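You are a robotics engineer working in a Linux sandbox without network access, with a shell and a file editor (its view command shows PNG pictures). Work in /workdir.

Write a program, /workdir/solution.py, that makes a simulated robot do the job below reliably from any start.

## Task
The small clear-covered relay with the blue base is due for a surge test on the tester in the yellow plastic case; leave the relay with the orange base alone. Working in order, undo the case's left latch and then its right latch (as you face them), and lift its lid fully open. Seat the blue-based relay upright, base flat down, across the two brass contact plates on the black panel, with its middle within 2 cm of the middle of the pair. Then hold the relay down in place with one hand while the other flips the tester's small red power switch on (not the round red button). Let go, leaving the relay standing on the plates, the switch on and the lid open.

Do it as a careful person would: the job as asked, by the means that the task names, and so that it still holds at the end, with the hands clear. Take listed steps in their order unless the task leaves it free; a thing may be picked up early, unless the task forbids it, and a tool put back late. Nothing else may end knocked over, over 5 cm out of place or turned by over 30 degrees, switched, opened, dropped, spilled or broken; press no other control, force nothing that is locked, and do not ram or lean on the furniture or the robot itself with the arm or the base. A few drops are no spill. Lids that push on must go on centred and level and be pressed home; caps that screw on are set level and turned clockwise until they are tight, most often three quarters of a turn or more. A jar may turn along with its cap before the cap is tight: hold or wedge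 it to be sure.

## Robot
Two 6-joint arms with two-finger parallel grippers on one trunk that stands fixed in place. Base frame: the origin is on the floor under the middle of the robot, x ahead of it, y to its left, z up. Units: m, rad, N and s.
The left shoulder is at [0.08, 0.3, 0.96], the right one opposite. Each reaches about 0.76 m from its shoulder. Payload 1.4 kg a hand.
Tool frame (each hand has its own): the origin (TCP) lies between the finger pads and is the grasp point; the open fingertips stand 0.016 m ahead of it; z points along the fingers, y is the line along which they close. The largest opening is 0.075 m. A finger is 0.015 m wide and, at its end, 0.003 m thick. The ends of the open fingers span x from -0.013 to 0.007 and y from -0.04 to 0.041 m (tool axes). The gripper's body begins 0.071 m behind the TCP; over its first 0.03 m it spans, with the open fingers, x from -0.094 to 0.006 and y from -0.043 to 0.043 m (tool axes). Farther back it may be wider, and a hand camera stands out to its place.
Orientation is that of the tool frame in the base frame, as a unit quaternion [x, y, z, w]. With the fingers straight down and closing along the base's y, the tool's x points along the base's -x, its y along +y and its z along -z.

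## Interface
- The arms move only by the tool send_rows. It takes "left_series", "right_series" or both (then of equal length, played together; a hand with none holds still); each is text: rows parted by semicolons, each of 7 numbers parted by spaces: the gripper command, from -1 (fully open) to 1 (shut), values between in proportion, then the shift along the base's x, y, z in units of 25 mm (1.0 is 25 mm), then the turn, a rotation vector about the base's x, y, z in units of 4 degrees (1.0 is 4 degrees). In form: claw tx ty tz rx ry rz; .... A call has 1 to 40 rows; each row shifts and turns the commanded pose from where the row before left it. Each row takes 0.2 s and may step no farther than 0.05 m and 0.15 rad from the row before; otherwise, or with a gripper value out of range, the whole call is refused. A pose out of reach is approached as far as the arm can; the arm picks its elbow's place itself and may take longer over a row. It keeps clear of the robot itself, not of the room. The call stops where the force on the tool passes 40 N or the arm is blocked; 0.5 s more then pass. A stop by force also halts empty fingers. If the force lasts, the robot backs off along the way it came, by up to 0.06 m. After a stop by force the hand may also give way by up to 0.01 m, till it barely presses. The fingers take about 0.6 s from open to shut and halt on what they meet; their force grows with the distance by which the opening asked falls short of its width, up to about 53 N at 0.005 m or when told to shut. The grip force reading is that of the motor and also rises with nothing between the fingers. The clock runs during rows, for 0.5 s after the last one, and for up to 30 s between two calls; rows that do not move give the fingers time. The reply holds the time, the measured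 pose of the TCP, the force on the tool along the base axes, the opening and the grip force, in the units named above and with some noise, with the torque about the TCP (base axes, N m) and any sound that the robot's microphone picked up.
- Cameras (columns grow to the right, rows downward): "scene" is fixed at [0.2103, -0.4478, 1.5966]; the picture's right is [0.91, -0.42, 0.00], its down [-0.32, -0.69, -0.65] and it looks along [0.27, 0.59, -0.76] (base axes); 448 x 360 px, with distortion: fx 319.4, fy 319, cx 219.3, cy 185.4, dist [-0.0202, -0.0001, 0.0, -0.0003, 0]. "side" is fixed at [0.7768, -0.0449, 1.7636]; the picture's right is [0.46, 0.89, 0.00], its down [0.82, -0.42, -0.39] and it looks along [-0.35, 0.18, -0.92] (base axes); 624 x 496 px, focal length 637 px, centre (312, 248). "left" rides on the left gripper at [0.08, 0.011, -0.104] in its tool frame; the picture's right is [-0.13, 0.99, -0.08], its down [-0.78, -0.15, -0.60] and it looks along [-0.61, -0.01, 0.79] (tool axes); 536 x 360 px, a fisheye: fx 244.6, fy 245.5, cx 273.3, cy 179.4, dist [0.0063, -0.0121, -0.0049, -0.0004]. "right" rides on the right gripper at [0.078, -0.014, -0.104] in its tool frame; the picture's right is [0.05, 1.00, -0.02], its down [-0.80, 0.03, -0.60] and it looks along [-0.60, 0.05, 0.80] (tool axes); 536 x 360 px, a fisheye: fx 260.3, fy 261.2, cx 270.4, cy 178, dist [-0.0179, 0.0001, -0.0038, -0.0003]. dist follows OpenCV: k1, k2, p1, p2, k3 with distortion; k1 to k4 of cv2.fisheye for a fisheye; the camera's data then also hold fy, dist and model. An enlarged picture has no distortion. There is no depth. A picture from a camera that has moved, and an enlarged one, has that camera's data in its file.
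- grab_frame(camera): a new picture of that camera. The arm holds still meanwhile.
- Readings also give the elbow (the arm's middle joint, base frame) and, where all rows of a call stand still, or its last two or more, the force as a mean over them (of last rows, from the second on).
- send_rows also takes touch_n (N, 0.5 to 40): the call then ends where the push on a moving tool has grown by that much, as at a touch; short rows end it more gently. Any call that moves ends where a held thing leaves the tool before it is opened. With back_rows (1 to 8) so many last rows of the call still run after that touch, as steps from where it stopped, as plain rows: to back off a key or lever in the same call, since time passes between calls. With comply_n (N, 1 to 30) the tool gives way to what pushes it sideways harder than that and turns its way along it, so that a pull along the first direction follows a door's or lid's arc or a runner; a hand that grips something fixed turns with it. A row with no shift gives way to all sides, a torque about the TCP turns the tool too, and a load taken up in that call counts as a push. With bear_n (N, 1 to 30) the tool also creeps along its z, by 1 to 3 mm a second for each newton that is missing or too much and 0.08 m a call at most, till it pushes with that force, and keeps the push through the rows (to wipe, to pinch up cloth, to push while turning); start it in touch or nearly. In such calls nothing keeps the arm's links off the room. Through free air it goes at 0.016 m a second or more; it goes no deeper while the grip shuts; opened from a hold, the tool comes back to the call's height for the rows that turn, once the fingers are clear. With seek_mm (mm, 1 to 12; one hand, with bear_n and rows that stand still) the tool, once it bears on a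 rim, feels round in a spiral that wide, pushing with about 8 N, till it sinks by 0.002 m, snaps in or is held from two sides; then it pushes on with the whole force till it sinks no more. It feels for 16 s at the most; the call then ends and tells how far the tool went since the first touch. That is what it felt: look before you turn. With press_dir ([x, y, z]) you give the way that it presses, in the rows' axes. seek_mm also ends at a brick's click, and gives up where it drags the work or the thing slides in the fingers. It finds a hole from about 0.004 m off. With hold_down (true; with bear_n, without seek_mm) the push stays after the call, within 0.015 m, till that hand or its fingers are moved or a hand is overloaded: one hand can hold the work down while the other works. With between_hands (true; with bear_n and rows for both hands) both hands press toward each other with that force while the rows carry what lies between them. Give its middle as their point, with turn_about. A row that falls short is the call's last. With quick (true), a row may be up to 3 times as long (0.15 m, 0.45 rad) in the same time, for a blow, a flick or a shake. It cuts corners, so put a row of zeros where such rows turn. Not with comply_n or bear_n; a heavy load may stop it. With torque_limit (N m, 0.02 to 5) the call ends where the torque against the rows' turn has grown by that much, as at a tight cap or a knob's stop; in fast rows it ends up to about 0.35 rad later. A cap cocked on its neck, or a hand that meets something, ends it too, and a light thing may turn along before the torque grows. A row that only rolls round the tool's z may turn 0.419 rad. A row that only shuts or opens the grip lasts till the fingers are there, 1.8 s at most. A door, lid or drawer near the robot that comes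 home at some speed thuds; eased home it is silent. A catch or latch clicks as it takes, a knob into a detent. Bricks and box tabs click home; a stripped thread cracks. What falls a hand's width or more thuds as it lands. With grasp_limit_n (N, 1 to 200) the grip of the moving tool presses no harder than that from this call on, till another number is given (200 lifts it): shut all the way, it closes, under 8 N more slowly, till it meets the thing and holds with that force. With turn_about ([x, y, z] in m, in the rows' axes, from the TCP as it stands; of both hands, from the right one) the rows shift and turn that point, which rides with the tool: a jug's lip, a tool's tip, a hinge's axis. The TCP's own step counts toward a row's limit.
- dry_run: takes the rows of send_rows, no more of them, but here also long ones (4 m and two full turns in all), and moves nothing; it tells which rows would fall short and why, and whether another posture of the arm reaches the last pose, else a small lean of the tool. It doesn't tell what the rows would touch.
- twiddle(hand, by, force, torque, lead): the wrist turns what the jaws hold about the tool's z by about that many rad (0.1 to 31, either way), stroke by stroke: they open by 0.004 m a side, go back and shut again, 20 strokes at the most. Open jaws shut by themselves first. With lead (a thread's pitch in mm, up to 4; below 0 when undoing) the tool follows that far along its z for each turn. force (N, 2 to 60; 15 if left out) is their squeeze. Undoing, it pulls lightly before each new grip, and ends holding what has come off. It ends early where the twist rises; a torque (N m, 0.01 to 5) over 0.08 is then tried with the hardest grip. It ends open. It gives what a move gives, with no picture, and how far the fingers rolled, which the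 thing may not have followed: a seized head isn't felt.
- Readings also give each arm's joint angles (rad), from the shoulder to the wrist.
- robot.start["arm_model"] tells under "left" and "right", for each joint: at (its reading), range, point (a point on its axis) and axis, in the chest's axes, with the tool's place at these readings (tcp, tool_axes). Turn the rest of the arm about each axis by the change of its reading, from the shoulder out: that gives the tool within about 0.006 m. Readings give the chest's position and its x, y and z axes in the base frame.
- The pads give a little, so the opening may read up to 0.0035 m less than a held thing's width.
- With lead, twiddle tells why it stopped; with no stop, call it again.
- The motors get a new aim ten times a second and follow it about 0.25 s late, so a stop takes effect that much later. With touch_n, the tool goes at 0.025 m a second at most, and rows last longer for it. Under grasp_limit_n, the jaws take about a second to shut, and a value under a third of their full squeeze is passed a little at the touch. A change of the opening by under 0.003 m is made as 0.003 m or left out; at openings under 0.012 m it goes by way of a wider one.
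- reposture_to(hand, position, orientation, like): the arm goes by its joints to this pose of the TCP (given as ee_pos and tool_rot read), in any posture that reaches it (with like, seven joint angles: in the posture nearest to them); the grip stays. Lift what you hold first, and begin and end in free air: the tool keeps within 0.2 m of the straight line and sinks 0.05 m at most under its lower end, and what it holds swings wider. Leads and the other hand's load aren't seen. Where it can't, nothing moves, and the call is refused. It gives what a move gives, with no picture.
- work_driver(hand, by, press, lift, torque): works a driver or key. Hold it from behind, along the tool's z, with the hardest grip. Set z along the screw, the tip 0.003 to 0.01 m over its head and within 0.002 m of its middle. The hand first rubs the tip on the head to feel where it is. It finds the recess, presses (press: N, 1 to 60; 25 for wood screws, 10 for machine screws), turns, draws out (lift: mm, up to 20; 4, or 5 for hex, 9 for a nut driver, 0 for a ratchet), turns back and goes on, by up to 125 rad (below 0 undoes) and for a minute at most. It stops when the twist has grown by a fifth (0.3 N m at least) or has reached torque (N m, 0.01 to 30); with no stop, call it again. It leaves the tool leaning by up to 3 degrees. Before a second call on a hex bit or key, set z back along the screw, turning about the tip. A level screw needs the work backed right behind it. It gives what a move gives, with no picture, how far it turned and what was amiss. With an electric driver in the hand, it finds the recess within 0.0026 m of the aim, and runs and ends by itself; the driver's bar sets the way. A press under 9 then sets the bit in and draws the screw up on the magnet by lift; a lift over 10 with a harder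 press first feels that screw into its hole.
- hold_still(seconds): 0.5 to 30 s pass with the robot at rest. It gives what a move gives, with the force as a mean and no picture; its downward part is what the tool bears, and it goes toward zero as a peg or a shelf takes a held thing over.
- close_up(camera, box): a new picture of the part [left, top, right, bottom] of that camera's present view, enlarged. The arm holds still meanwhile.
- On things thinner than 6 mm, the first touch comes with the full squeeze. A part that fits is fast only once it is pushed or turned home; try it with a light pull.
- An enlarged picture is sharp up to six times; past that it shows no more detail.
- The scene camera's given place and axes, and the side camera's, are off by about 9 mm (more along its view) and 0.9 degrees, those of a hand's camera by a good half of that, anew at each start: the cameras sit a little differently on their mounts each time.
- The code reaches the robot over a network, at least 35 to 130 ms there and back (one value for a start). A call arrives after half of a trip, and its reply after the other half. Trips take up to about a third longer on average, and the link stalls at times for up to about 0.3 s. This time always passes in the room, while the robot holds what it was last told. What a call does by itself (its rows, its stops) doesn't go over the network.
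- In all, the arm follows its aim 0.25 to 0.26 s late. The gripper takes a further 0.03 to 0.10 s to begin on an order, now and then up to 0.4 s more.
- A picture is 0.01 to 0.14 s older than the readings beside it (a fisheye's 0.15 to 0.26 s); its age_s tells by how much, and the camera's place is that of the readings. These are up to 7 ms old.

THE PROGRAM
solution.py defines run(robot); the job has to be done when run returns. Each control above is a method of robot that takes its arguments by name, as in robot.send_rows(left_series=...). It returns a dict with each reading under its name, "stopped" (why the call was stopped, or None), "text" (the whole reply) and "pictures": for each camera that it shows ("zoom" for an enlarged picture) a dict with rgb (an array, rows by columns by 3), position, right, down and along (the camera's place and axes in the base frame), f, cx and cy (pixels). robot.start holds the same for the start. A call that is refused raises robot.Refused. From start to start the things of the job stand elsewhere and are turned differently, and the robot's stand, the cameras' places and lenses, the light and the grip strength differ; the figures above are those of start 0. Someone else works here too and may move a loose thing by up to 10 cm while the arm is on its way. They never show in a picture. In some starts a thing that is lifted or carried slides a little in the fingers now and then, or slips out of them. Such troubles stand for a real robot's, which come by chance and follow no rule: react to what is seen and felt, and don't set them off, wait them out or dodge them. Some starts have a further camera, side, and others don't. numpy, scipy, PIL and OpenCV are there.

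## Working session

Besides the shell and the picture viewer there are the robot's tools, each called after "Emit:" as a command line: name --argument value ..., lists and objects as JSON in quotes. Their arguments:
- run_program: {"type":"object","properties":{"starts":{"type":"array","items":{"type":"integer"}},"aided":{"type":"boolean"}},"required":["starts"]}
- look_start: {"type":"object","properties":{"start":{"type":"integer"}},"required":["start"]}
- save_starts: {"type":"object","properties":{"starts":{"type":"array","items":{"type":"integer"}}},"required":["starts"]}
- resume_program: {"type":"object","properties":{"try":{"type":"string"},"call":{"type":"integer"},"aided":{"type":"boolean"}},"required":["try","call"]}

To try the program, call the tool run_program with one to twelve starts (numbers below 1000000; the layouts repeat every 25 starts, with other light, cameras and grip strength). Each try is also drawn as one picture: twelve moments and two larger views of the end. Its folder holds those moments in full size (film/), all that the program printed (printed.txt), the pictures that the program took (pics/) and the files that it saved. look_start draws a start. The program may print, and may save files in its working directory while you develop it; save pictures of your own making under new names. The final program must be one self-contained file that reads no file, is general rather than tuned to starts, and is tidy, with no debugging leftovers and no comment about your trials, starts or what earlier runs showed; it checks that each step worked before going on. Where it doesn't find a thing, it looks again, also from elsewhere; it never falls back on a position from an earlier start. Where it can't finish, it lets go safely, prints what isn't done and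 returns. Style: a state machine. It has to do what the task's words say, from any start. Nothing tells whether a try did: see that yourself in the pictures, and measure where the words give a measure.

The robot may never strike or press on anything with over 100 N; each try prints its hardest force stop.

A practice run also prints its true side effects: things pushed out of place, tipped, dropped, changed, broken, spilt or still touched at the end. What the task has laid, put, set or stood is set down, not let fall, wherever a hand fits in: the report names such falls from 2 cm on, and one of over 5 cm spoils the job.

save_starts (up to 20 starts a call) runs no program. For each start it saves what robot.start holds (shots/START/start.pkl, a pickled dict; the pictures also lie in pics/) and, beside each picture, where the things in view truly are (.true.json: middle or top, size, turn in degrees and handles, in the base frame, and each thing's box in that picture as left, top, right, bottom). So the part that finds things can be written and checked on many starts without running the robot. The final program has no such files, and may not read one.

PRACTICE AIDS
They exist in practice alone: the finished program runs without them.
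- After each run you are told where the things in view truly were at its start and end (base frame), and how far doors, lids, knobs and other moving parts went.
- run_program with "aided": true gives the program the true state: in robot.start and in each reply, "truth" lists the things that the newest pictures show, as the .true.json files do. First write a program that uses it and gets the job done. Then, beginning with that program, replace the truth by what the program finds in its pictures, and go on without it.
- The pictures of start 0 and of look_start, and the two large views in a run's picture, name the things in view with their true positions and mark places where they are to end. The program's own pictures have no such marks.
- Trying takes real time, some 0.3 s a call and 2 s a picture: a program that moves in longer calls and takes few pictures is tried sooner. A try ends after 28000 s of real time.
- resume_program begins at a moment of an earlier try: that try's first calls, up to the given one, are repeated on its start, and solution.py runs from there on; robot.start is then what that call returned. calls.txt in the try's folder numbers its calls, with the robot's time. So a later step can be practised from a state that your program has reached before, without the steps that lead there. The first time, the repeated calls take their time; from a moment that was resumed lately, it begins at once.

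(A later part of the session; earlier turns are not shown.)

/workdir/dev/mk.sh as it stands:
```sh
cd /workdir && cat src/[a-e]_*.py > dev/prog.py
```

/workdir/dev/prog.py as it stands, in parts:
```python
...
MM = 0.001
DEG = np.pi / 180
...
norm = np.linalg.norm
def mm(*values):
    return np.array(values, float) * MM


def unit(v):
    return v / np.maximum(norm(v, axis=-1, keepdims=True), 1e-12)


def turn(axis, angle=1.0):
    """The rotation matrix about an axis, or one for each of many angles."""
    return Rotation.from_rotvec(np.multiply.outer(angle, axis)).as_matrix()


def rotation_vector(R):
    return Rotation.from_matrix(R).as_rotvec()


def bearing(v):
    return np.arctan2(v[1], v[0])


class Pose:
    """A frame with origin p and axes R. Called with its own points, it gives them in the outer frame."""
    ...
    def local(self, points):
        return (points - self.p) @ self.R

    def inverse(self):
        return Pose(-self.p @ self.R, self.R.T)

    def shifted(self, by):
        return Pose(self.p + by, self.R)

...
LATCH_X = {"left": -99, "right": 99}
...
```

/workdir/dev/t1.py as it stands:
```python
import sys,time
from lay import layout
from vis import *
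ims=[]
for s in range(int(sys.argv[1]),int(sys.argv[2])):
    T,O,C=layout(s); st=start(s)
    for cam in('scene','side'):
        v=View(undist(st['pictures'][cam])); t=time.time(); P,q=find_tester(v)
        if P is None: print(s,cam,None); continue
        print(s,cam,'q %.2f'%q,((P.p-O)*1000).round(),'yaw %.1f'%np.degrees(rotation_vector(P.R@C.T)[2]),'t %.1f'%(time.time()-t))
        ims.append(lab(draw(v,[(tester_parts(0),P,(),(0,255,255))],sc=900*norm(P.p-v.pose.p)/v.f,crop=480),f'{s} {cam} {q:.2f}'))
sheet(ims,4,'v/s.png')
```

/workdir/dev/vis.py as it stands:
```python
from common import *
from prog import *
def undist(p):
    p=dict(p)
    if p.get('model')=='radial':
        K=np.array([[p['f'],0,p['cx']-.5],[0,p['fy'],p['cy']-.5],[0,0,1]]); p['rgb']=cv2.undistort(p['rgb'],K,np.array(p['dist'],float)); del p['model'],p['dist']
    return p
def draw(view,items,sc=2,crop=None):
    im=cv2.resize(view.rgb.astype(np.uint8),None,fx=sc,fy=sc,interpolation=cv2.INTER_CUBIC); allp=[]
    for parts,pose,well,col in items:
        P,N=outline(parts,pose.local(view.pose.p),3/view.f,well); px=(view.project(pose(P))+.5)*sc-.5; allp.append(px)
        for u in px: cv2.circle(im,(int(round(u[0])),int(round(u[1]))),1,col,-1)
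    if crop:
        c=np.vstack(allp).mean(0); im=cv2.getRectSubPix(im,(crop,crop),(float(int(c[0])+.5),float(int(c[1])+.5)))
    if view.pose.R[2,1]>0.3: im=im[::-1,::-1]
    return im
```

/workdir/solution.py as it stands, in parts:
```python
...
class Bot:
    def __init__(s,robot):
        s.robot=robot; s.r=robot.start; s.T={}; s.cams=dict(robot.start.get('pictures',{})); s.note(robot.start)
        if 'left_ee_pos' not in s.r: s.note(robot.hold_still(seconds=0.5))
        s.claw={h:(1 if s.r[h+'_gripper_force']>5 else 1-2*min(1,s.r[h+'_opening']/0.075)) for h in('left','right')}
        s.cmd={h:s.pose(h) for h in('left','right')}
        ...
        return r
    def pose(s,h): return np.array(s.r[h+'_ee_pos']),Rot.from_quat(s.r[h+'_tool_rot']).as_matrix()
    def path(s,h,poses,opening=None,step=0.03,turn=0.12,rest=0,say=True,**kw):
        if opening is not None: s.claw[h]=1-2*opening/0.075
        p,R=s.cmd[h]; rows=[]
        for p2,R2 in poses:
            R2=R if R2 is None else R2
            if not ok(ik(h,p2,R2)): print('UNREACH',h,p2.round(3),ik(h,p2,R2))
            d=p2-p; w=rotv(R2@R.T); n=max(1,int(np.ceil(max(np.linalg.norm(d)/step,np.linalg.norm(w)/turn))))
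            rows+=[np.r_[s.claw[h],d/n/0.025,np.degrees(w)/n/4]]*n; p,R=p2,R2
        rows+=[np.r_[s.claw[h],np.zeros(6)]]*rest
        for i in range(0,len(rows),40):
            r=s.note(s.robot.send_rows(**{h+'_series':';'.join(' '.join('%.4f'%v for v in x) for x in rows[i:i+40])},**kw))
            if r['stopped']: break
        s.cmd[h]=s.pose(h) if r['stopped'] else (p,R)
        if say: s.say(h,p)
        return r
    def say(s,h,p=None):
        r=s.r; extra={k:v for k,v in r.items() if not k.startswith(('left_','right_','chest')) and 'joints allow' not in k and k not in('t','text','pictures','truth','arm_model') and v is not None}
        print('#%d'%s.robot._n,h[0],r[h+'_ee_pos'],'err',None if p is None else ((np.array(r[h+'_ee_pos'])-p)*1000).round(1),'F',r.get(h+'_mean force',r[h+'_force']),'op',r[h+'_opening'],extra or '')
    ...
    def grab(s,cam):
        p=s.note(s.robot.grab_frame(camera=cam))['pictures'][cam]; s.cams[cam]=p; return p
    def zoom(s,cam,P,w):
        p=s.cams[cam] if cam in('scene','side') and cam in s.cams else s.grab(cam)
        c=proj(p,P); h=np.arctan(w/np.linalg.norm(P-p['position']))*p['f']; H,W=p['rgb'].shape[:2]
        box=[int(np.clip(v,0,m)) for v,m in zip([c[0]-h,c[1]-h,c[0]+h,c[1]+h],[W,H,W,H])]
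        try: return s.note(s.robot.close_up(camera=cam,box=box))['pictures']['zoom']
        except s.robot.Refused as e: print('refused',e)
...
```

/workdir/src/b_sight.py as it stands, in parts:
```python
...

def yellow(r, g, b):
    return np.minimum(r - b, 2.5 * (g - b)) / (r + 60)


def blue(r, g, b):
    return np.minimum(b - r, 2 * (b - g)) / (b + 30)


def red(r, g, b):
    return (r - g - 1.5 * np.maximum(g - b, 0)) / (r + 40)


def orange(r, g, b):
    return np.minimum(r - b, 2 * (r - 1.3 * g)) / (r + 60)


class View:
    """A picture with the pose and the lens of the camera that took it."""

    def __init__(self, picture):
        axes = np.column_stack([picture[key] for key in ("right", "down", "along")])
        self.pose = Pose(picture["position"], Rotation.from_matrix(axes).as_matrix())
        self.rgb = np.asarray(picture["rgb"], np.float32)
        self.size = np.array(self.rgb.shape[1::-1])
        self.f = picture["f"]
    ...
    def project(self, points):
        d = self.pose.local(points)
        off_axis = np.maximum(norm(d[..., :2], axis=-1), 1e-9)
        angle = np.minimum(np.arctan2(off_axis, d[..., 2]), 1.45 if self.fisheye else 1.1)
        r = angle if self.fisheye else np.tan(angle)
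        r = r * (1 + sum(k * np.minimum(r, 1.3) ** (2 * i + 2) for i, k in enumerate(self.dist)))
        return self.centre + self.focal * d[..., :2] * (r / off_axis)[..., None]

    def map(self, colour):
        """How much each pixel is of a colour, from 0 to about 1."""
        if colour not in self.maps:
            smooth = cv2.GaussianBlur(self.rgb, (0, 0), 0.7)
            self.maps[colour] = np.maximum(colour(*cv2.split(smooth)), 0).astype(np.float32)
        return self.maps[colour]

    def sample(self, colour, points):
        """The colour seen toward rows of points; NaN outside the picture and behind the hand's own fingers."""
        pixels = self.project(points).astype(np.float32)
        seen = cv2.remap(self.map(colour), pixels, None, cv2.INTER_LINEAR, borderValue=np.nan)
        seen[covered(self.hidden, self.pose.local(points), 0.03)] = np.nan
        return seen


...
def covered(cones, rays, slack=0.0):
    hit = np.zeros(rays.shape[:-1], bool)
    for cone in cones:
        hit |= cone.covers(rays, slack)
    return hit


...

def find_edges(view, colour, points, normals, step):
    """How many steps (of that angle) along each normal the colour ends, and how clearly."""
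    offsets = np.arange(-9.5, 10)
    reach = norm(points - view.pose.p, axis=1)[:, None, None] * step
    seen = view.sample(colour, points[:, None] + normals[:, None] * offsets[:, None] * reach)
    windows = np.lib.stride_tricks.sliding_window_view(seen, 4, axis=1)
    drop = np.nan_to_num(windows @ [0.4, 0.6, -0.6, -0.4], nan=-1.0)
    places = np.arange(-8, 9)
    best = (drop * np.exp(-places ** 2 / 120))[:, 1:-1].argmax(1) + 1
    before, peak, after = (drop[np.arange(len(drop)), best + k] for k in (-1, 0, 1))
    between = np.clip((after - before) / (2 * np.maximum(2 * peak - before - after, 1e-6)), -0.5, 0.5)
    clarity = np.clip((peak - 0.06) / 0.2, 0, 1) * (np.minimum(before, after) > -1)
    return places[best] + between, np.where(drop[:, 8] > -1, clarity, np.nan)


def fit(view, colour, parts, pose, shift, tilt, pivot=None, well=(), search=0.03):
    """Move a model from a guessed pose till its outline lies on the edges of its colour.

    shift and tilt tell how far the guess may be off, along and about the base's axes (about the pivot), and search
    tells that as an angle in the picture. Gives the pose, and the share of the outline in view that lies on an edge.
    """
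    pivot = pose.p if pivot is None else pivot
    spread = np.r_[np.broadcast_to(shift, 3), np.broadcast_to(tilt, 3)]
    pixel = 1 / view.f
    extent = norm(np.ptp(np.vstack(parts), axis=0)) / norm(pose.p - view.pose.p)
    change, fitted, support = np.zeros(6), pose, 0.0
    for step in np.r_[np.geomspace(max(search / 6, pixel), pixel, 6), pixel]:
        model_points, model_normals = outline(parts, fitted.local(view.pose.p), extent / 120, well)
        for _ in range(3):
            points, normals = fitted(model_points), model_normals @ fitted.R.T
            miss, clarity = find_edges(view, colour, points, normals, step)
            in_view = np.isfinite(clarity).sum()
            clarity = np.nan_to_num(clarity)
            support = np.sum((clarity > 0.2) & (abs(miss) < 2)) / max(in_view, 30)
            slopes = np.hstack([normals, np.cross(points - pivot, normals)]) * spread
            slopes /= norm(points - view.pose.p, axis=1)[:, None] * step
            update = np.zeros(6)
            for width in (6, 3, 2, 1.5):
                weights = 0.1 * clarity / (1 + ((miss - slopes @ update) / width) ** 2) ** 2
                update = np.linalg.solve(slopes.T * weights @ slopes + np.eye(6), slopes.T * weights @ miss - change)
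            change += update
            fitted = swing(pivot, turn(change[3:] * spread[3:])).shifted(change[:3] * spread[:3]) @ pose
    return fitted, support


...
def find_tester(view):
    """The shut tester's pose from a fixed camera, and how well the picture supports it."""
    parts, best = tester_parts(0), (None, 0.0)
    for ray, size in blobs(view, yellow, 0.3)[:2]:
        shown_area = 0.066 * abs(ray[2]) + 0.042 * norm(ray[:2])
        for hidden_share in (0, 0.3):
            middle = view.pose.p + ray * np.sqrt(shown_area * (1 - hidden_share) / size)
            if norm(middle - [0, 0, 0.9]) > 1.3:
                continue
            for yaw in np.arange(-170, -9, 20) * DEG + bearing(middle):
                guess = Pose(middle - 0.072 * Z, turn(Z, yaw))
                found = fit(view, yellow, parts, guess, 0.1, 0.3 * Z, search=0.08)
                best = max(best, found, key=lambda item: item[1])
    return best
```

View /workdir/dev/v/s.png

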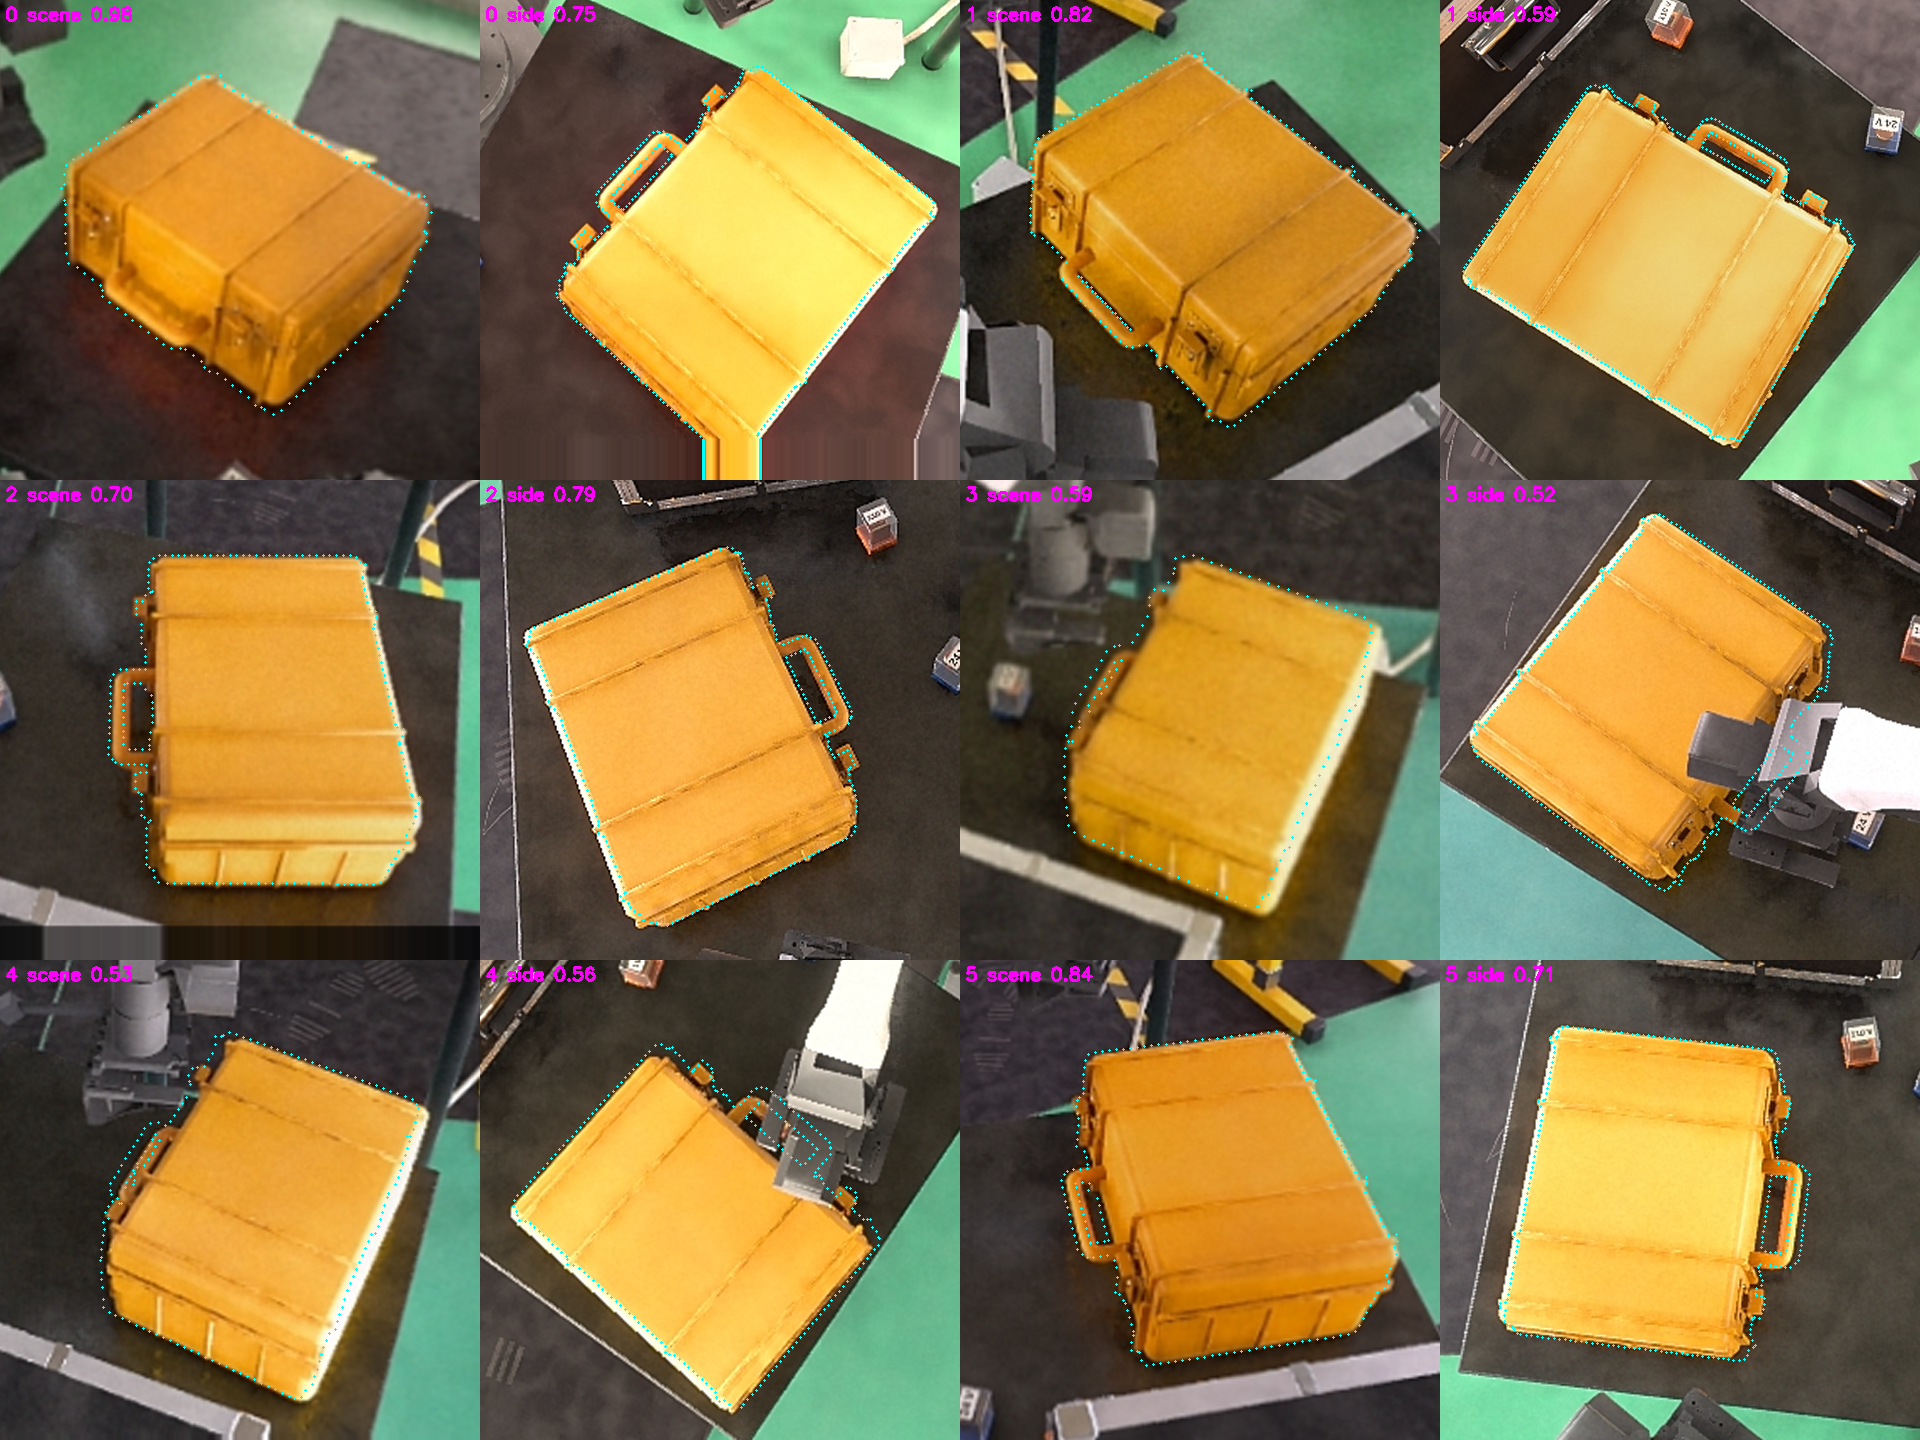

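```bash
cd /workdir/src && python3 - <<'EOF'
s=open('b_sight.py').read()
a=s.index('def yellow'); b=s.index('class View')
s=s[:a]+'''def yellow(r, g, b):
    return np.minimum(r - b, 2.5 * (g - b))


def yellow_or_glare(r, g, b):
    return np.maximum(yellow(r, g, b), 5 * (np.minimum(r, g + 10) - 200) - 10 * np.maximum(b - r, 0))


def blue(r, g, b):
    return np.minimum(b - r, 2 * (b - g))


def red(r, g, b):
    return r - g - 1.5 * np.maximum(g - b, 0)


def orange(r, g, b):
    return np.minimum(r - b, 2 * (r - 1.3 * g))


CASE_COLOURS = (yellow, yellow_or_glare)


'''+s[b:]
s=s.replace('''            self.maps[colour] = np.maximum(colour(*cv2.split(smooth)), 0).astype(np.float32)
''','''            light = cv2.blur(cv2.dilate(smooth.max(2), np.ones((11, 11))), (7, 7))
            self.maps[colour] = np.maximum(colour(*cv2.split(smooth)), 0) / (light + 40)
''')
s=s.replace('def find_edges(view, colour,','def find_edges(view, colours,').replace('def fit(view, colour,','def fit(view, colours,').replace('find_edges(view, colour, points','find_edges(view, colours, points')
s=s.replace('''    seen = view.sample(colour, points[:, None] + normals[:, None] * offsets[:, None] * reach)
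    windows = np.lib.stride_tricks.sliding_window_view(seen, 4, axis=1)
    drop = np.nan_to_num(windows @ [0.4, 0.6, -0.6, -0.4], nan=-1.0)
''','''    seen = view.sample(colours, points[:, None] + normals[:, None] * offsets[:, None] * reach)
    windows = np.lib.stride_tricks.sliding_window_view(seen, 4, axis=2)
    drop = np.nan_to_num(windows @ [0.4, 0.6, -0.6, -0.4], nan=-1.0).max(0)
''')
s=s.replace('''    def sample(self, colour, points):
        """The colour seen toward''','''    def sample(self, colours, points):
        """Each colour as seen toward''').replace('''        seen = cv2.remap(self.map(colour), pixels, None, cv2.INTER_LINEAR, borderValue=np.nan)
        seen[covered(''','''        seen = np.array([cv2.remap(self.map(c), pixels, None, cv2.INTER_LINEAR, borderValue=np.nan) for c in colours])
        seen[:, covered(''').replace('fit(view, yellow,','fit(view, CASE_COLOURS,')
open('b_sight.py','w').write(s)
EOF
cat > c_motion.py <<'EOF'


# ------------------------------------------------------------------------------------------------------ motion

JOINT_LOW = np.array([-2.58, -1.536, 0.24, -1.536, -1.536, -2.059])
JOINT_HIGH = np.array([2.58, 2.059, 3.054, 1.536, 1.536, 2.059])
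STIFFNESS = np.array([80, 80, 80, 10, 10, 10.0])
SHOULDER_OUT, UPPER_ARM, FOREARM, FOREARM_BEND, WRIST_LINK = 0.02, 0.264, 0.25224, 0.24017, 0.074
WRIST_TO_TCP = mm(44, 0, 166.3)
TIP = mm(0, 0, 16)
FULL_OPENING = 0.075

# Spheres (x, y, z, radius in mm, tool frame) that wrap one finger, whose pad is at y = 0, and the rest of the hand.
FINGER_SPHERES = np.array([(3, 2, 14, 2), (-3, 2, 14, 2), (3, 3, 2, 3), (-13, 3, 2, 3), (3, 4, -10, 4),
                           (-23, 4, -10, 4), (-10, 4, -10, 4), (0, 7, -25, 7), (-17, 7, -25, 7), (-35, 7, -26, 7),
                           (-3, 10, -45, 11), (-28, 10, -45, 11), (-54, 10, -45, 11), (-82, 10, -60, 11)]) * MM
HAND_SPHERES = np.array([(x, y, -84, 18) for x in (-10, -44, -78) for y in (-30, 0, 30)]
                        + [(-44, 0, -115, 36), (-44, 0, -165, 42), (80, 0, -104, 28), (40, 0, -125, 15),
                           (5, 0, -135, 15)]) * MM


class Setback(Exception):
    """A step could not be done, or did not have its effect."""


def tool_axes(heading, tilt, roll=0.0):
    """The tool's axes when its fingers lean by tilt from straight down toward a heading; takes arrays too."""
    return turn(Z, heading) @ turn(Y, np.pi - np.asarray(tilt)) @ turn(Z, roll)


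def grid(*ranges):
    """Every combination of some lists of angles in degrees, as one flat array in radians for each list."""
    return [values.ravel() * DEG for values in np.meshgrid(*ranges)]


class Box:
    """An obstacle: a box with corners given in mm in the frame of a pose."""

    def __init__(self, pose, low, high):
        self.pose, self.half = pose @ Pose((mm(*low) + mm(*high)) / 2), (mm(*high) - mm(*low)) / 2

    def distance(self, points):
        beyond = abs(self.pose.local(points)) - self.half
        return norm(np.maximum(beyond, 0), axis=-1) + np.minimum(beyond.max(-1), 0)


class Balls:
    """An obstacle made of spheres."""

    def __init__(self, centres, radii):
        self.centres, self.radii = centres, radii

    def distance(self, points):
        squares = (points ** 2).sum(-1)[..., None] - 2 * points @ self.centres.T + (self.centres ** 2).sum(-1)
        return (np.sqrt(np.maximum(squares, 0)) - self.radii).min(-1)


class Rig:
    """The link to the robot: it keeps the newest readings and the sounds heard."""

    def __init__(self, robot):
        self.robot, self.readings, self.sounds = robot, dict(robot.start), []

    def call(self, control, **arguments):
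        try:
            reply = getattr(self.robot, control)(**arguments)
        except self.robot.Refused as refusal:
            raise Setback(f"{control} was refused: {refusal}") from None
        self.readings.update(reply)
        if reply.get("heard"):
            self.sounds.append(str(reply["heard"]))
        return reply

    def view(self, camera):
        return View(self.call("grab_frame", camera=camera)["pictures"][camera])

    def close_up(self, camera, whole, point, radius):
        """An enlarged view of a ball round a point, or None if the camera's whole view doesn't take it in."""
        half = whole.f * np.arctan(radius / norm(point - whole.pose.p))
        low, high = (np.clip(whole.project(point) + side * half, 0, whole.size).astype(int) for side in (-1, 1))
        if (high - low).min() < max(half / 2, 12):
            return None
        return View(self.call("close_up", camera=camera, box=[*low.tolist(), *high.tolist()])["pictures"]["zoom"])


class Arm:
    """One arm. Its methods take and give true poses: the readings, corrected by what the hand's camera last saw."""

    def __init__(self, rig, side):
        self.rig, self.side = rig, side
        self.foot = np.add(rig.readings["chest position"], [*rig.readings["arm_model"][side]["point"][0][:2], 0])
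        self.offset, self.skew = np.zeros(3), np.eye(3)
        self.aim = self.reading()
        self.opening = min(self.gap(), FULL_OPENING)
        self.mount = self.aim.inverse() @ View(rig.readings["pictures"][side]).pose
        self.load = np.zeros((0, 4))

    def reading(self):
        readings = self.rig.readings
        return Pose(readings[self.side + "_ee_pos"], Rotation.from_quat(readings[self.side + "_tool_rot"]).as_matrix())

    def corrected(self, pose):
        return Pose(pose.p + self.offset, pose.R @ self.skew)

    def pose(self):
        return self.corrected(self.reading())

    def gap(self):
        return self.rig.readings[self.side + "_opening"]

    def distance(self, point):
        return norm((point - self.foot)[:2])

    def joints(self, p, R):
        """The joint angles for a tool pose, or for many. Beyond the arm's reach the elbow comes out of its range."""
        R = R @ self.skew.T
        wrist = p - self.offset - R @ WRIST_TO_TCP - self.foot
        yaw = np.arctan2(wrist[..., 1], wrist[..., 0])
        M = turn(Z, -yaw) @ R
        pitch = np.arctan2(M[..., 0, 2], M[..., 2, 2]) % (2 * np.pi)
        out = np.hypot(wrist[..., 0], wrist[..., 1]) - SHOULDER_OUT - WRIST_LINK * np.sin(pitch)
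        up = wrist[..., 2] - WRIST_LINK * np.cos(pitch)
        cosine = (out ** 2 + up ** 2 - UPPER_ARM ** 2 - FOREARM ** 2) / (2 * UPPER_ARM * FOREARM)
        bend = np.arccos(np.clip(cosine, -1, 1))
        lift = np.arctan2(out, up) - np.arctan2(FOREARM * np.sin(bend), UPPER_ARM + FOREARM * np.cos(bend))
        elbow = bend + FOREARM_BEND - np.maximum(cosine - 1, 0)
        return np.stack([yaw, lift, elbow, pitch - lift - elbow, -np.arcsin(np.clip(M[..., 1, 2], -1, 1)),
                         np.arctan2(M[..., 1, 0], M[..., 1, 1])], -1)

    def links(self, q):
        """For joint angles: the TCP, the tool's axes, and the places of shoulder, elbow and wrist."""
        plane = turn(Z, q[..., 0])
        pitches = np.cumsum(q[..., 1:4], -1) - [0, FOREARM_BEND, 0]
        places = [self.foot + self.offset + SHOULDER_OUT * plane[..., 0]]
        for i, length in enumerate((UPPER_ARM, FOREARM, WRIST_LINK)):
            pitch = pitches[..., i, None]
            places.append(places[-1] + length * (np.sin(pitch) * plane[..., 0] + np.cos(pitch) * Z))
        R = plane @ turn(Y, pitches[..., 2]) @ turn(X, q[..., 4]) @ turn(Z, q[..., 5])
        return places[-1] + R @ WRIST_TO_TCP, R @ self.skew, places[:3]

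    def posture(self, pose=None):
        pose = pose or self.pose()
        return self.joints(pose.p, pose.R)

    def spheres(self, q, opening):
        """The centres and radii of spheres that wrap the fingers (first), the hand, its load and the arm."""
        finger = FINGER_SPHERES + [0, opening / 2, 0, 0]
        hand = np.vstack([finger, finger * [1, -1, 1, 1], HAND_SPHERES, self.load])
        p, R, (shoulder, elbow, wrist) = self.links(q)
        arm = [elbow + share * (wrist - elbow) for share in (0, 0.25, 0.5, 0.75, 1)] + [(shoulder + 2 * elbow) / 3]
        centres = np.concatenate([p[..., None, :] + hand[:, :3] @ np.swapaxes(R, -1, -2), np.stack(arm, -2)], -2)
        return centres, np.r_[hand[:, 3], [0.045] * len(arm)]

    def clearance(self, q, obstacles, opening, touched=()):
        """The arm's least distance from the obstacles and, leaving out the fingers, from things they may touch."""
        centres, radii = self.spheres(q, opening)
        skip = 2 * len(FINGER_SPHERES)
        gaps = [(thing.distance(centres) - radii).min(-1) for thing in obstacles]
        gaps += [(thing.distance(centres[..., skip:, :]) - radii[skip:]).min(-1) for thing in touched]
        return np.min(gaps, 0)

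    def send(self, poses, rest=0, **options):
        """Command one row for each pose, and some more that stand still."""
        claw = np.clip(1 - 2 * self.opening / FULL_OPENING, -1, 1)
        aims = [Pose(pose.p - self.offset, pose.R @ self.skew.T) for pose in poses]
        aims += [aims[-1] if aims else self.aim] * rest
        for first in range(0, len(aims), 40):
            batch = aims[first:first + 40]
            rows = [np.r_[claw, (b.p - a.p) / 0.025, rotation_vector(b.R @ a.R.T) / (4 * DEG)]
                    for a, b in zip([self.aim] + batch, batch)]
            series = ";".join(" ".join(f"{value:.5f}" for value in row) for row in rows)
            stopped = self.rig.call("send_rows", **{self.side + "_series": series}, **options)["stopped"]
            self.aim = self.reading() if stopped else batch[-1]
            if stopped:
                raise Setback(f"the {self.side} arm was stopped: {stopped}")

    def line(self, *goals, step=0.012, **options):
        """Move the commanded pose straight from goal to goal, at most a step in each row."""
        poses = []
        for a, b in zip((self.corrected(self.aim),) + goals, goals):
            spin = rotation_vector(b.R @ a.R.T)
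            count = int(max(norm(b.p - a.p) / step, norm(spin) / min(6 * step, 0.13))) + 1
            poses += [Pose(a.p + (b.p - a.p) * k / count, turn(spin, k / count) @ a.R) for k in range(1, count + 1)]
        self.send(poses, **options)

    def grip(self, opening, **options):
        self.opening = opening
        self.send([], rest=3, **options)

    def settle(self, goal, tolerance=0.002, tries=5):
        """In free air, lead the soft joints on till the tool has really got to a goal close by."""
        for _ in range(tries):
            now, aim = self.pose(), self.corrected(self.aim)
            if norm(goal.p - now.p) < tolerance:
                break
            if norm(goal.p - aim.p) > 0.04:
                raise Setback(f"something holds the {self.side} hand back")
            self.line(Pose(aim.p + 0.8 * (goal.p - now.p), turn(rotation_vector(goal.R @ now.R.T), 0.5) @ aim.R))

    def leaning(self, pose, force):
        """The pose to command so that the springy joints push with a force while the tool stays at a pose."""
        q = self.posture(pose)
        levers = (self.links(q + 1e-5 * np.eye(6))[0] - self.links(q)[0]) / 1e-5
        return Pose(*self.links(q + levers @ force / STIFFNESS)[:2])

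    def relax(self):
        """Stop pushing: command the pose that the tool is at."""
        self.line(self.pose())

    def route(self, goal, obstacles, opening):
        """Postures that lead to a goal with room to spare, found on a small random map of postures."""
        ends = np.clip([self.posture(), self.posture(goal)], JOINT_LOW, JOINT_HIGH)
        end_room = self.clearance(ends, obstacles, opening) - 0.003
        metric = np.array([0.6, 0.6, 0.4, 0.25, 0.2, 0.1])

        def free(q):
            away = norm((q[:, None] - ends) * metric, axis=-1)
            return self.clearance(q, obstacles, opening) > np.minimum((end_room + 0.15 * away).min(1), 0.03)

        random = np.random.default_rng(0)
        p, R, _ = self.links(ends[0] + random.uniform(-0.3, 1.3, (300, 1)).clip(0, 1) * (ends[1] - ends[0]))
        wide = random.uniform(0.1, 1, (300, 1))
        via = self.joints(p + wide * (random.normal(0, 0.08, (300, 3)) + 0.2 * Z + 0.2 * (self.foot - p)), R)
        via = np.clip(via + wide * random.normal(0, 0.1, via.shape), JOINT_LOW + 0.1, JOINT_HIGH - 0.1)
        nodes = np.vstack([ends, via[free(via)][:70]])
        lengths = norm((nodes[:, None] - nodes) * metric, axis=-1)
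        costs, cleared = lengths + 0.03, set()
        while True:
            total, parent = dijkstra(costs, indices=1, return_predecessors=True)
            if np.isinf(total[0]):
                raise Setback(f"the {self.side} arm has no free way")
            chain = [0]
            while chain[-1] != 1:
                chain.append(parent[chain[-1]])
            legs = {(a, b): np.linspace(nodes[a], nodes[b], int(lengths[a, b] / 0.012) + 2)[1:]
                    for a, b in zip(chain, chain[1:])}
            for (a, b), leg in legs.items():
                if (a, b) in cleared or free(leg).all():
                    cleared.add((a, b))
                else:
                    costs[a, b] = costs[b, a] = np.inf
            if cleared.issuperset(legs):
                return np.vstack(list(legs.values()))

    def travel(self, goal, obstacles, opening=None, speed=1.0):
        """Go to a goal round the obstacles, easing off at both ends."""
        opening = self.opening if opening is None else opening
        way = self.route(goal, obstacles, max(opening, self.gap()))
        way = np.vstack([self.posture(), way])
        p, R, _ = self.links(way)
        spins = norm(rotation_vector(R[1:] @ np.swapaxes(R[:-1], 1, 2)), axis=1)
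        rows = np.r_[0, np.maximum(norm(np.diff(p, axis=0), axis=1) / 0.04, spins / 0.12).cumsum()] / speed
        paces = np.arange(int(rows[-1]) + 3)
        paces = np.minimum(np.minimum(paces, paces[::-1]) + 1, 3).cumsum()
        q = np.column_stack([np.interp(paces / paces[-1] * rows[-1], rows, column) for column in way.T])
        self.opening = opening
        self.line(*(Pose(*pose) for pose in zip(*self.links(q)[:2])), step=0.048)
EOF
cat > /workdir/dev/x1.py <<'EOF'

import pickle
def true_case(T):
    a,b=np.array(T['surge counter tester left latch']['pivot']),np.array(T['surge counter tester right latch']['pivot']); hp=np.array(T['surge counter tester lid']['pivot'])
    y=hp-(a+b)/2; y[2]=0; x=unit(unit(b-a)+np.cross(unit(y),Z)); y=np.cross(Z,x)
    return Pose(hp-0.113*y-0.1*Z,np.c_[x,y,Z])
def run(robot):
    rig=Rig(robot); arms=[Arm(rig,s) for s in('left','right')]; T={}; log=[]; fr=[]
    call=rig.call
    def c2(control,**kw):
        r=call(control,**kw)
        for t in r.get('truth',[]) or []: T[t['name']]=t
        return r
    rig.call=c2
    park={}
    for a in arms:
        b=a.posture()[0]; park[a]=Pose(a.foot+turn(Z,b)@[0.28,0,0.08],tool_axes(b,30*DEG))
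        a.line(a.pose().shifted(0.05*Z),park[a],step=0.04)
    C,q=find_tester(rig.view('scene'))
    def world(a):
        o=[x for x in arms if x is not a][0]
        return [Box(C,(-2000,-2000,-100),(2000,2000,60)),Box(C,(-155,-155,0),(155,120,147)),Box(C,(210,-250,0),(700,400,300)),Balls(*o.spheres(o.posture(),o.opening))]
    def shot(a,tag):
        p=rig.call('grab_frame',camera=a.side)['pictures'][a.side]; n=robot._n
        log.append(dict(tag=tag,side=a.side,n=n,read=(a.reading().p,a.reading().R),q=a.posture(),gap=a.gap(),pic=p)); fr.append((a.side,a.posture(a.aim),a.posture())); return View(p)
    def best(a,P,R,cost,op):
        q=a.joints(P,R); m=np.minimum(q-JOINT_LOW,JOINT_HIGH-q).min(-1); c=a.clearance(q,world(a),op)
        cost=cost+10*np.maximum(0.3-m,0)+100*(m<0.05)+100*(c<0.012); i=np.argmin(cost)
        return Pose(np.broadcast_to(P,(len(R),3))[i],R[i]) if cost[i]<100 else None
    back=bearing(C.R[:,1])
    for a in arms:
        mid=C(mm(0,0,130)); b=bearing(mid-a.foot)
        h,t,d=grid(range(-40,41,10),range(0,61,10),range(14,40,2)); d=d/DEG/100
        R=tool_axes(b+h,t); P=mid-(R@unit(-a.mount.p))*d[:,None]
        g=best(a,P,R,abs(h)+t+5*d,0.075)
        a.travel(g,world(a)); v=shot(a,'survey')
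        for op in(0.075,0.04,0):
            a.grip(op); z=rig.call('close_up',camera=a.side,box=[int(x) for x in np.r_[v.project(a.pose()(mm(0,0,5)))-[30+op*1100,40],v.project(a.pose()(mm(0,0,5)))+[30+op*1100,40]]])['pictures']['zoom']
            log.append(dict(tag='tips',side=a.side,n=robot._n,read=(a.reading().p,a.reading().R),q=a.posture(),gap=a.gap(),pic=z))
        for name,x in LATCH_X.items():
            for roll in(-90,90):
                h,t=grid(range(-10,11,5),range(20,46,5)); R=tool_axes(back+h,t,roll*DEG)
                g=best(a,C(mm(x,-150,165))-R@TIP,R,abs(h)+abs(t-25*DEG),0)
                if g:
                    a.travel(g,world(a),0); shot(a,f'latch {name} {roll}')
                    a.settle(g); print(a.side,name,roll,((a.pose().p-g.p)*1000).round(1),robot._n); shot(a,f'latch {name} {roll} s')
            h,t=grid(range(-10,11,5),range(50,66,5)); R=tool_axes(back+h,t)
            g=best(a,C(mm(x,-185,150)),R,abs(h)+abs(t-55*DEG),0.04)
            if g: a.travel(g,world(a),0.04); shot(a,f'lid {name}')
        a.travel(park[a],world(a))
    rig.view('side'); C=true_case(T)
    pickle.dump(dict(log=log,case=(C.p,C.R),fr=fr,T=T),open('log.pkl','wb'))
EOF
cd /workdir && sh dev/mk.sh && cat dev/prog.py dev/x1.py > solution.py && cd dev && python3 t1.py 0 40 | awk '{printf "%s | ", $0; if (NR%2==0) print ""}'
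```

```text
0 scene q 0.97 [  9.   4. -17.] yaw -0.7 t 1.7 | 0 side q 0.83 [-4. 12. -8.] yaw 0.2 t 1.9 | 
1 scene q 0.99 [18. 15.  2.] yaw 0.5 t 1.8 | 1 side q 0.85 [-4.  3. -7.] yaw 0.0 t 1.9 | 
2 scene q 0.86 [ -6.  -4. -15.] yaw 0.6 t 1.8 | 2 side q 0.88 [-9. -8. -9.] yaw -0.0 t 1.8 | 
3 scene q 0.88 [ 1. 15.  1.] yaw -0.4 t 1.8 | 3 side q 0.70 [ 8. 11.  4.] yaw -0.3 t 1.9 | 
4 scene q 0.89 [-3. -2. -4.] yaw 1.3 t 1.8 | 4 side q 0.73 [ 5. -3. -4.] yaw -0.2 t 1.9 | 
5 scene q 0.93 [-1. 12.  7.] yaw 0.3 t 1.8 | 5 side q 0.89 [-1. -3. -9.] yaw 0.3 t 1.9 | 
6 scene q 0.96 [-10.   9. -36.] yaw -1.1 t 2.6 | 6 side q 0.78 [ 1. -3. -4.] yaw 0.6 t 1.8 | 
7 scene q 0.93 [ 16.  -9. -15.] yaw 0.1 t 1.8 | 7 side q 0.92 [8. 3. 9.] yaw 0.5 t 1.8 | 
8 scene q 0.75 [-19.  -3. -24.] yaw 1.3 t 1.8 | 8 side q 0.85 [ 0. -0. -1.] yaw 0.3 t 1.9 | 
9 scene q 0.86 [-10.   4.  -6.] yaw 0.7 t 1.8 | 9 side q 0.86 [-3. -6.  1.] yaw 0.2 t 1.8 | 
10 scene q 0.74 [ 4. 23.  8.] yaw -0.2 t 1.7 | 10 side q 0.93 [ 3.  5. -5.] yaw -0.1 t 1.8 | 
11 scene q 0.88 [14. 22.  8.] yaw -0.1 t 1.8 | 11 side q 0.87 [  3.  -5. -11.] yaw -0.5 t 1.8 | 
12 scene q 0.91 [-17.  11. -18.] yaw -0.7 t 1.8 | 12 side q 0.85 [ 3. 10. -5.] yaw 0.1 t 1.9 | 
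13 scene q 0.87 [ -8.  -4. -16.] yaw 0.5 t 1.8 | 13 side q 0.91 [  4.  -8. -10.] yaw -0.3 t 1.8 | 
14 scene q 0.94 [ 2. -5.  9.] yaw 0.6 t 1.8 | 14 side q 0.88 [-9. 15. -1.] yaw 0.1 t 1.8 | 
15 scene q 0.87 [ 4. 39. -4.] yaw -0.5 t 1.8 | 15 side q 0.95 [  4.   6. -14.] yaw 0.5 t 1.9 | 
16 scene q 0.91 [ 26.  11. -11.] yaw 0.8 t 1.8 | 16 side q 0.97 [ 8. -3. -7.] yaw -0.0 t 1.8 | 
17 scene q 0.85 [ -4. -36.  -7.] yaw -0.8 t 1.8 | 17 side q 0.87 [-3.  0. 18.] yaw 0.2 t 1.9 | 
18 scene q 0.95 [-3.  1.  9.] yaw 0.3 t 1.8 | 18 side q 0.85 [ 2. 13.  7.] yaw 0.5 t 1.8 | 
19 scene q 0.93 [-10.  10. -16.] yaw 0.3 t 1.8 | 19 side q 0.84 [ 2.  0. -3.] yaw 0.1 t 1.8 | 
20 scene q 0.81 [ -8.  12. -28.] yaw 0.3 t 1.8 | 20 side q 0.64 [ 0. -3. -6.] yaw -0.3 t 1.8 | 
21 scene q 0.92 [  9.   5. -20.] yaw 0.2 t 1.8 | 21 side q 0.91 [ -0. -11.  -4.] yaw -0.1 t 1.8 | 
22 scene q 0.72 [-5.  2.  1.] yaw 0.2 t 1.8 | 22 side q 0.85 [ -3. -15. -10.] yaw -0.3 t 1.9 | 
23 scene q 0.95 [ -7.  -1. -22.] yaw 0.9 t 1.7 | 23 side q 0.88 [-0.  3. -1.] yaw 0.7 t 1.8 | 
24 scene q 0.66 [ -9.  25. -15.] yaw 0.7 t 1.7 | 24 side q 0.94 [2. 8. 6.] yaw -0.1 t 1.8 | 
25 scene q 0.95 [19.  9. -9.] yaw 0.1 t 1.8 | 25 side q 0.87 [ 6.  1. -8.] yaw 0.3 t 1.8 | 
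26 scene q 0.86 [  5. -13.  -7.] yaw 0.5 t 1.7 | 26 side q 0.94 [ 2. -2.  8.] yaw 0.1 t 1.8 | 
27 scene q 0.87 [ 2. -8. -1.] yaw 0.8 t 1.8 | 27 side q 0.85 [ 1. -4. -7.] yaw 0.2 t 1.9 | 
28 scene q 0.88 [ 3. 14. -2.] yaw -0.3 t 1.8 | 28 side q 0.89 [-10.  -9.   0.] yaw 0.2 t 1.7 | 
29 scene q 0.74 [-15.  -7. -26.] yaw -0.1 t 1.7 | 29 side q 0.73 [-2.  9.  2.] yaw 0.3 t 1.8 | 
30 scene q 0.88 [-11.  -5.  -3.] yaw -0.1 t 1.7 | 30 side q 0.92 [-6. 13. -3.] yaw -0.0 t 1.8 | 
31 scene q 0.92 [  7.  -8. -19.] yaw -0.1 t 1.7 | 31 side q 0.70 [-0.  1.  3.] yaw -0.8 t 1.8 | 
32 scene q 0.92 [  6.  24. -12.] yaw -0.3 t 2.6 | 32 side q 0.97 [ -0. -12.  -3.] yaw -0.0 t 1.8 | 
33 scene q 0.83 [  7.   5. -18.] yaw 0.3 t 1.8 | 33 side q 0.95 [ -1.   4. -11.] yaw 0.1 t 1.8 | 
34 scene q 0.96 [-4. -4. -7.] yaw 0.7 t 1.7 | 34 side q 0.80 [-4.  4. -9.] yaw -0.2 t 1.9 | 
35 scene q 0.88 [-11.  19.  -3.] yaw -0.0 t 1.8 | 35 side q 0.83 [ -3.   5. -10.] yaw -0.0 t 1.8 | 
36 scene q 0.93 [37. -5.  9.] yaw 0.7 t 1.7 | 36 side q 0.80 [ 9.  3. -1.] yaw 0.1 t 1.8 | 
37 scene q 0.85 [-6.  1.  3.] yaw -1.0 t 1.8 | 37 side q 0.94 [-3. -5.  1.] yaw -0.2 t 1.9 | 
38 scene q 0.88 [11. -6. -2.] yaw -0.3 t 1.8 | 38 side q 0.92 [ 0.  6. -6.] yaw -0.6 t 1.8 | 
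39 scene q 0.70 [-20.   1.  -9.] yaw -0.1 t 1.7 | 39 side q 0.77 [  4. -19.   8.] yaw -0.4 t 1.9 | 
```

Emit:
run_program --starts '[0,3]' --aided true

```text
start 0: the program ran to its end; ended at 81 s after 57 calls; force stops 0; side effects: none; picture: runs/017_start0/film.png
truly, at the start (base frame, m): surge counter tester left latch middle [0.521, 0.219, 0.86], turned to 0.0 degrees (shut 0.0, open 168.0); surge counter tester right latch middle [0.59, 0.034, 0.86], turned to 0.0 degrees (shut 0.0, open 168.0); surge counter tester lid middle [0.671, 0.17, 0.886], turned to -0.0 degrees (shut 0.0, open 105.0); 24 volt relay middle [0.526, -0.088, 0.783], turned -70.0 degrees; 110 volt relay middle [0.639, -0.147, 0.783], turned -128.0 degrees; deep black case left latch middle [0.694, -0.305, 0.975], turned to 0.0 degrees (shut 0.0, open 168.0); surge counter tester middle [0.651, 0.162, 0.804], turned -70.0 degrees; deep black case left handle middle [0.782, -0.131, 0.858], turned to -0.0 degrees (shut 0.0, open 90.0)
truly, at the end (base frame, m): surge counter tester left latch middle [0.521, 0.219, 0.86], turned to 0.0 degrees (shut 0.0, open 168.0); surge counter tester right latch middle [0.59, 0.034, 0.86], turned to 0.0 degrees (shut 0.0, open 168.0); surge counter tester lid middle [0.671, 0.17, 0.886], turned to -0.0 degrees (shut 0.0, open 105.0); 24 volt relay middle [0.526, -0.088, 0.783], turned -70.0 degrees; counter tester contact pad top [0.698, 0.099, 0.838], turned -70.0 degrees; deep black case left latch middle [0.694, -0.305, 0.975], turned to 0.0 degrees (shut 0.0, open 168.0); 110 volt relay middle [0.639, -0.147, 0.783], turned -128.0 degrees; surge counter tester middle [0.651, 0.162, 0.804], turned -70.0 degrees
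truly, parts that move: surge counter tester left latch turns from 0 (shut) to 168 (open) degrees: 0 at the start, 0 to 0 on the way, 0 at the end; surge counter tester right latch turns from 0 (shut) to 168 (open) degrees: 0 at the start, 0 to 0 on the way, 0 at the end; surge counter tester lid turns from 0 (shut) to 105 (open) degrees: -0 at the start, -0 to -0 on the way, -0 at the end; deep black case left latch turns from 0 (shut) to 168 (open) degrees: 0 at the start, 0 to 0 on the way, 0 at the end; deep black case left handle turns from 0 (shut) to 90 (open) degrees: -0 at the start, -0 to -0 on the way, -0 at the end
left left -90 [-0.2 -1.4 -0.7] 15
left left 90 [-0.4 -0.   1.4] 19
left right 90 [-0.3  0.9 -1.2] 26
right left 90 [ 1.1 -0.3  1.1] 41
right right -90 [-1.3 -0.2  0.4] 48
right right 90 [ 1.3  0.1 -0.4] 53

start 3: the program ran to its end; ended at 64 s after 50 calls; force stops 0; side effects: none; picture: runs/017_start3/film.png
truly, at the start (base frame, m): surge counter tester left latch middle [0.541, -0.26, 0.863], turned to 0.0 degrees (shut 0.0, open 168.0); surge counter tester right latch middle [0.473, -0.446, 0.863], turned to 0.0 degrees (shut 0.0, open 168.0); surge counter tester lid middle [0.623, -0.395, 0.889], turned to -0.0 degrees (shut 0.0, open 105.0); 24 volt relay middle [0.38, -0.335, 0.786], turned -100.0 degrees; surge counter tester middle [0.602, -0.388, 0.807], turned -110.0 degrees; flat black case right latch middle [0.658, 0.348, 0.881], turned to 0.0 degrees (shut 0.0, open 168.0); 110 volt relay middle [0.369, -0.552, 0.786], turned 180.0 degrees; deep black case left handle middle [0.469, -0.654, 0.861], turned to -0.0 degrees (shut 0.0, open 90.0); flat black case handle middle [0.689, 0.53, 0.798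], turned to -0.0 degrees (shut 0.0, open 90.0); deep black case left latch middle [0.277, -0.693, 0.978], turned to 0.0 degrees (shut 0.0, open 168.0)
truly, at the end (base frame, m): surge counter tester left latch middle [0.541, -0.26, 0.863], turned to 0.0 degrees (shut 0.0, open 168.0); surge counter tester right latch middle [0.473, -0.446, 0.863], turned to 0.0 degrees (shut 0.0, open 168.0); surge counter tester lid middle [0.623, -0.395, 0.889], turned to -0.0 degrees (shut 0.0, open 105.0); 24 volt relay middle [0.38, -0.335, 0.786], turned -100.0 degrees; 110 volt relay middle [0.369, -0.552, 0.786], turned 180.0 degrees; flat black case right latch middle [0.658, 0.348, 0.881], turned to 0.0 degrees (shut 0.0, open 168.0); surge counter tester middle [0.602, -0.388, 0.807], turned -110.0 degrees; deep black case left latch middle [0.277, -0.693, 0.978], turned to 0.0 degrees (shut 0.0, open 168.0); deep black case left handle middle [0.469, -0.654, 0.861], turned to -0.0 degrees (shut 0.0, open 90.0)
truly, parts that move: surge counter tester left latch turns from 0 (shut) to 168 (open) degrees: 0 at the start, 0 to 0 on the way, 0 at the end; surge counter tester right latch turns from 0 (shut) to 168 (open) degrees: 0 at the start, 0 to 0 on the way, 0 at the end; surge counter tester lid turns from 0 (shut) to 105 (open) degrees: -0 at the start, -0 to -0 on the way, -0 at the end; flat black case right latch turns from 0 (shut) to 168 (open) degrees: 0 at the start, 0 to 0 on the way, 0 at the end; deep black case left handle turns from 0 (shut) to 90 (open) degrees: -0 at the start, -0 to -0 on the way, -0 at the end; flat black case handle turns from 0 (shut) to 90 (open) degrees: -0 at the start, -0 to -0 on the way, -0 at the end; deep black case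 left latch turns from 0 (shut) to 168 (open) degrees: 0 at the start, 0 to 0 on the way, 0 at the end
right left -90 [ 0.9  0.2 -0.7] 28
right left 90 [-1.  -0.5 -0.1] 36
right right -90 [0.8 0.  0.5] 42
right right 90 [0.3 0.8 0.7] 46
```

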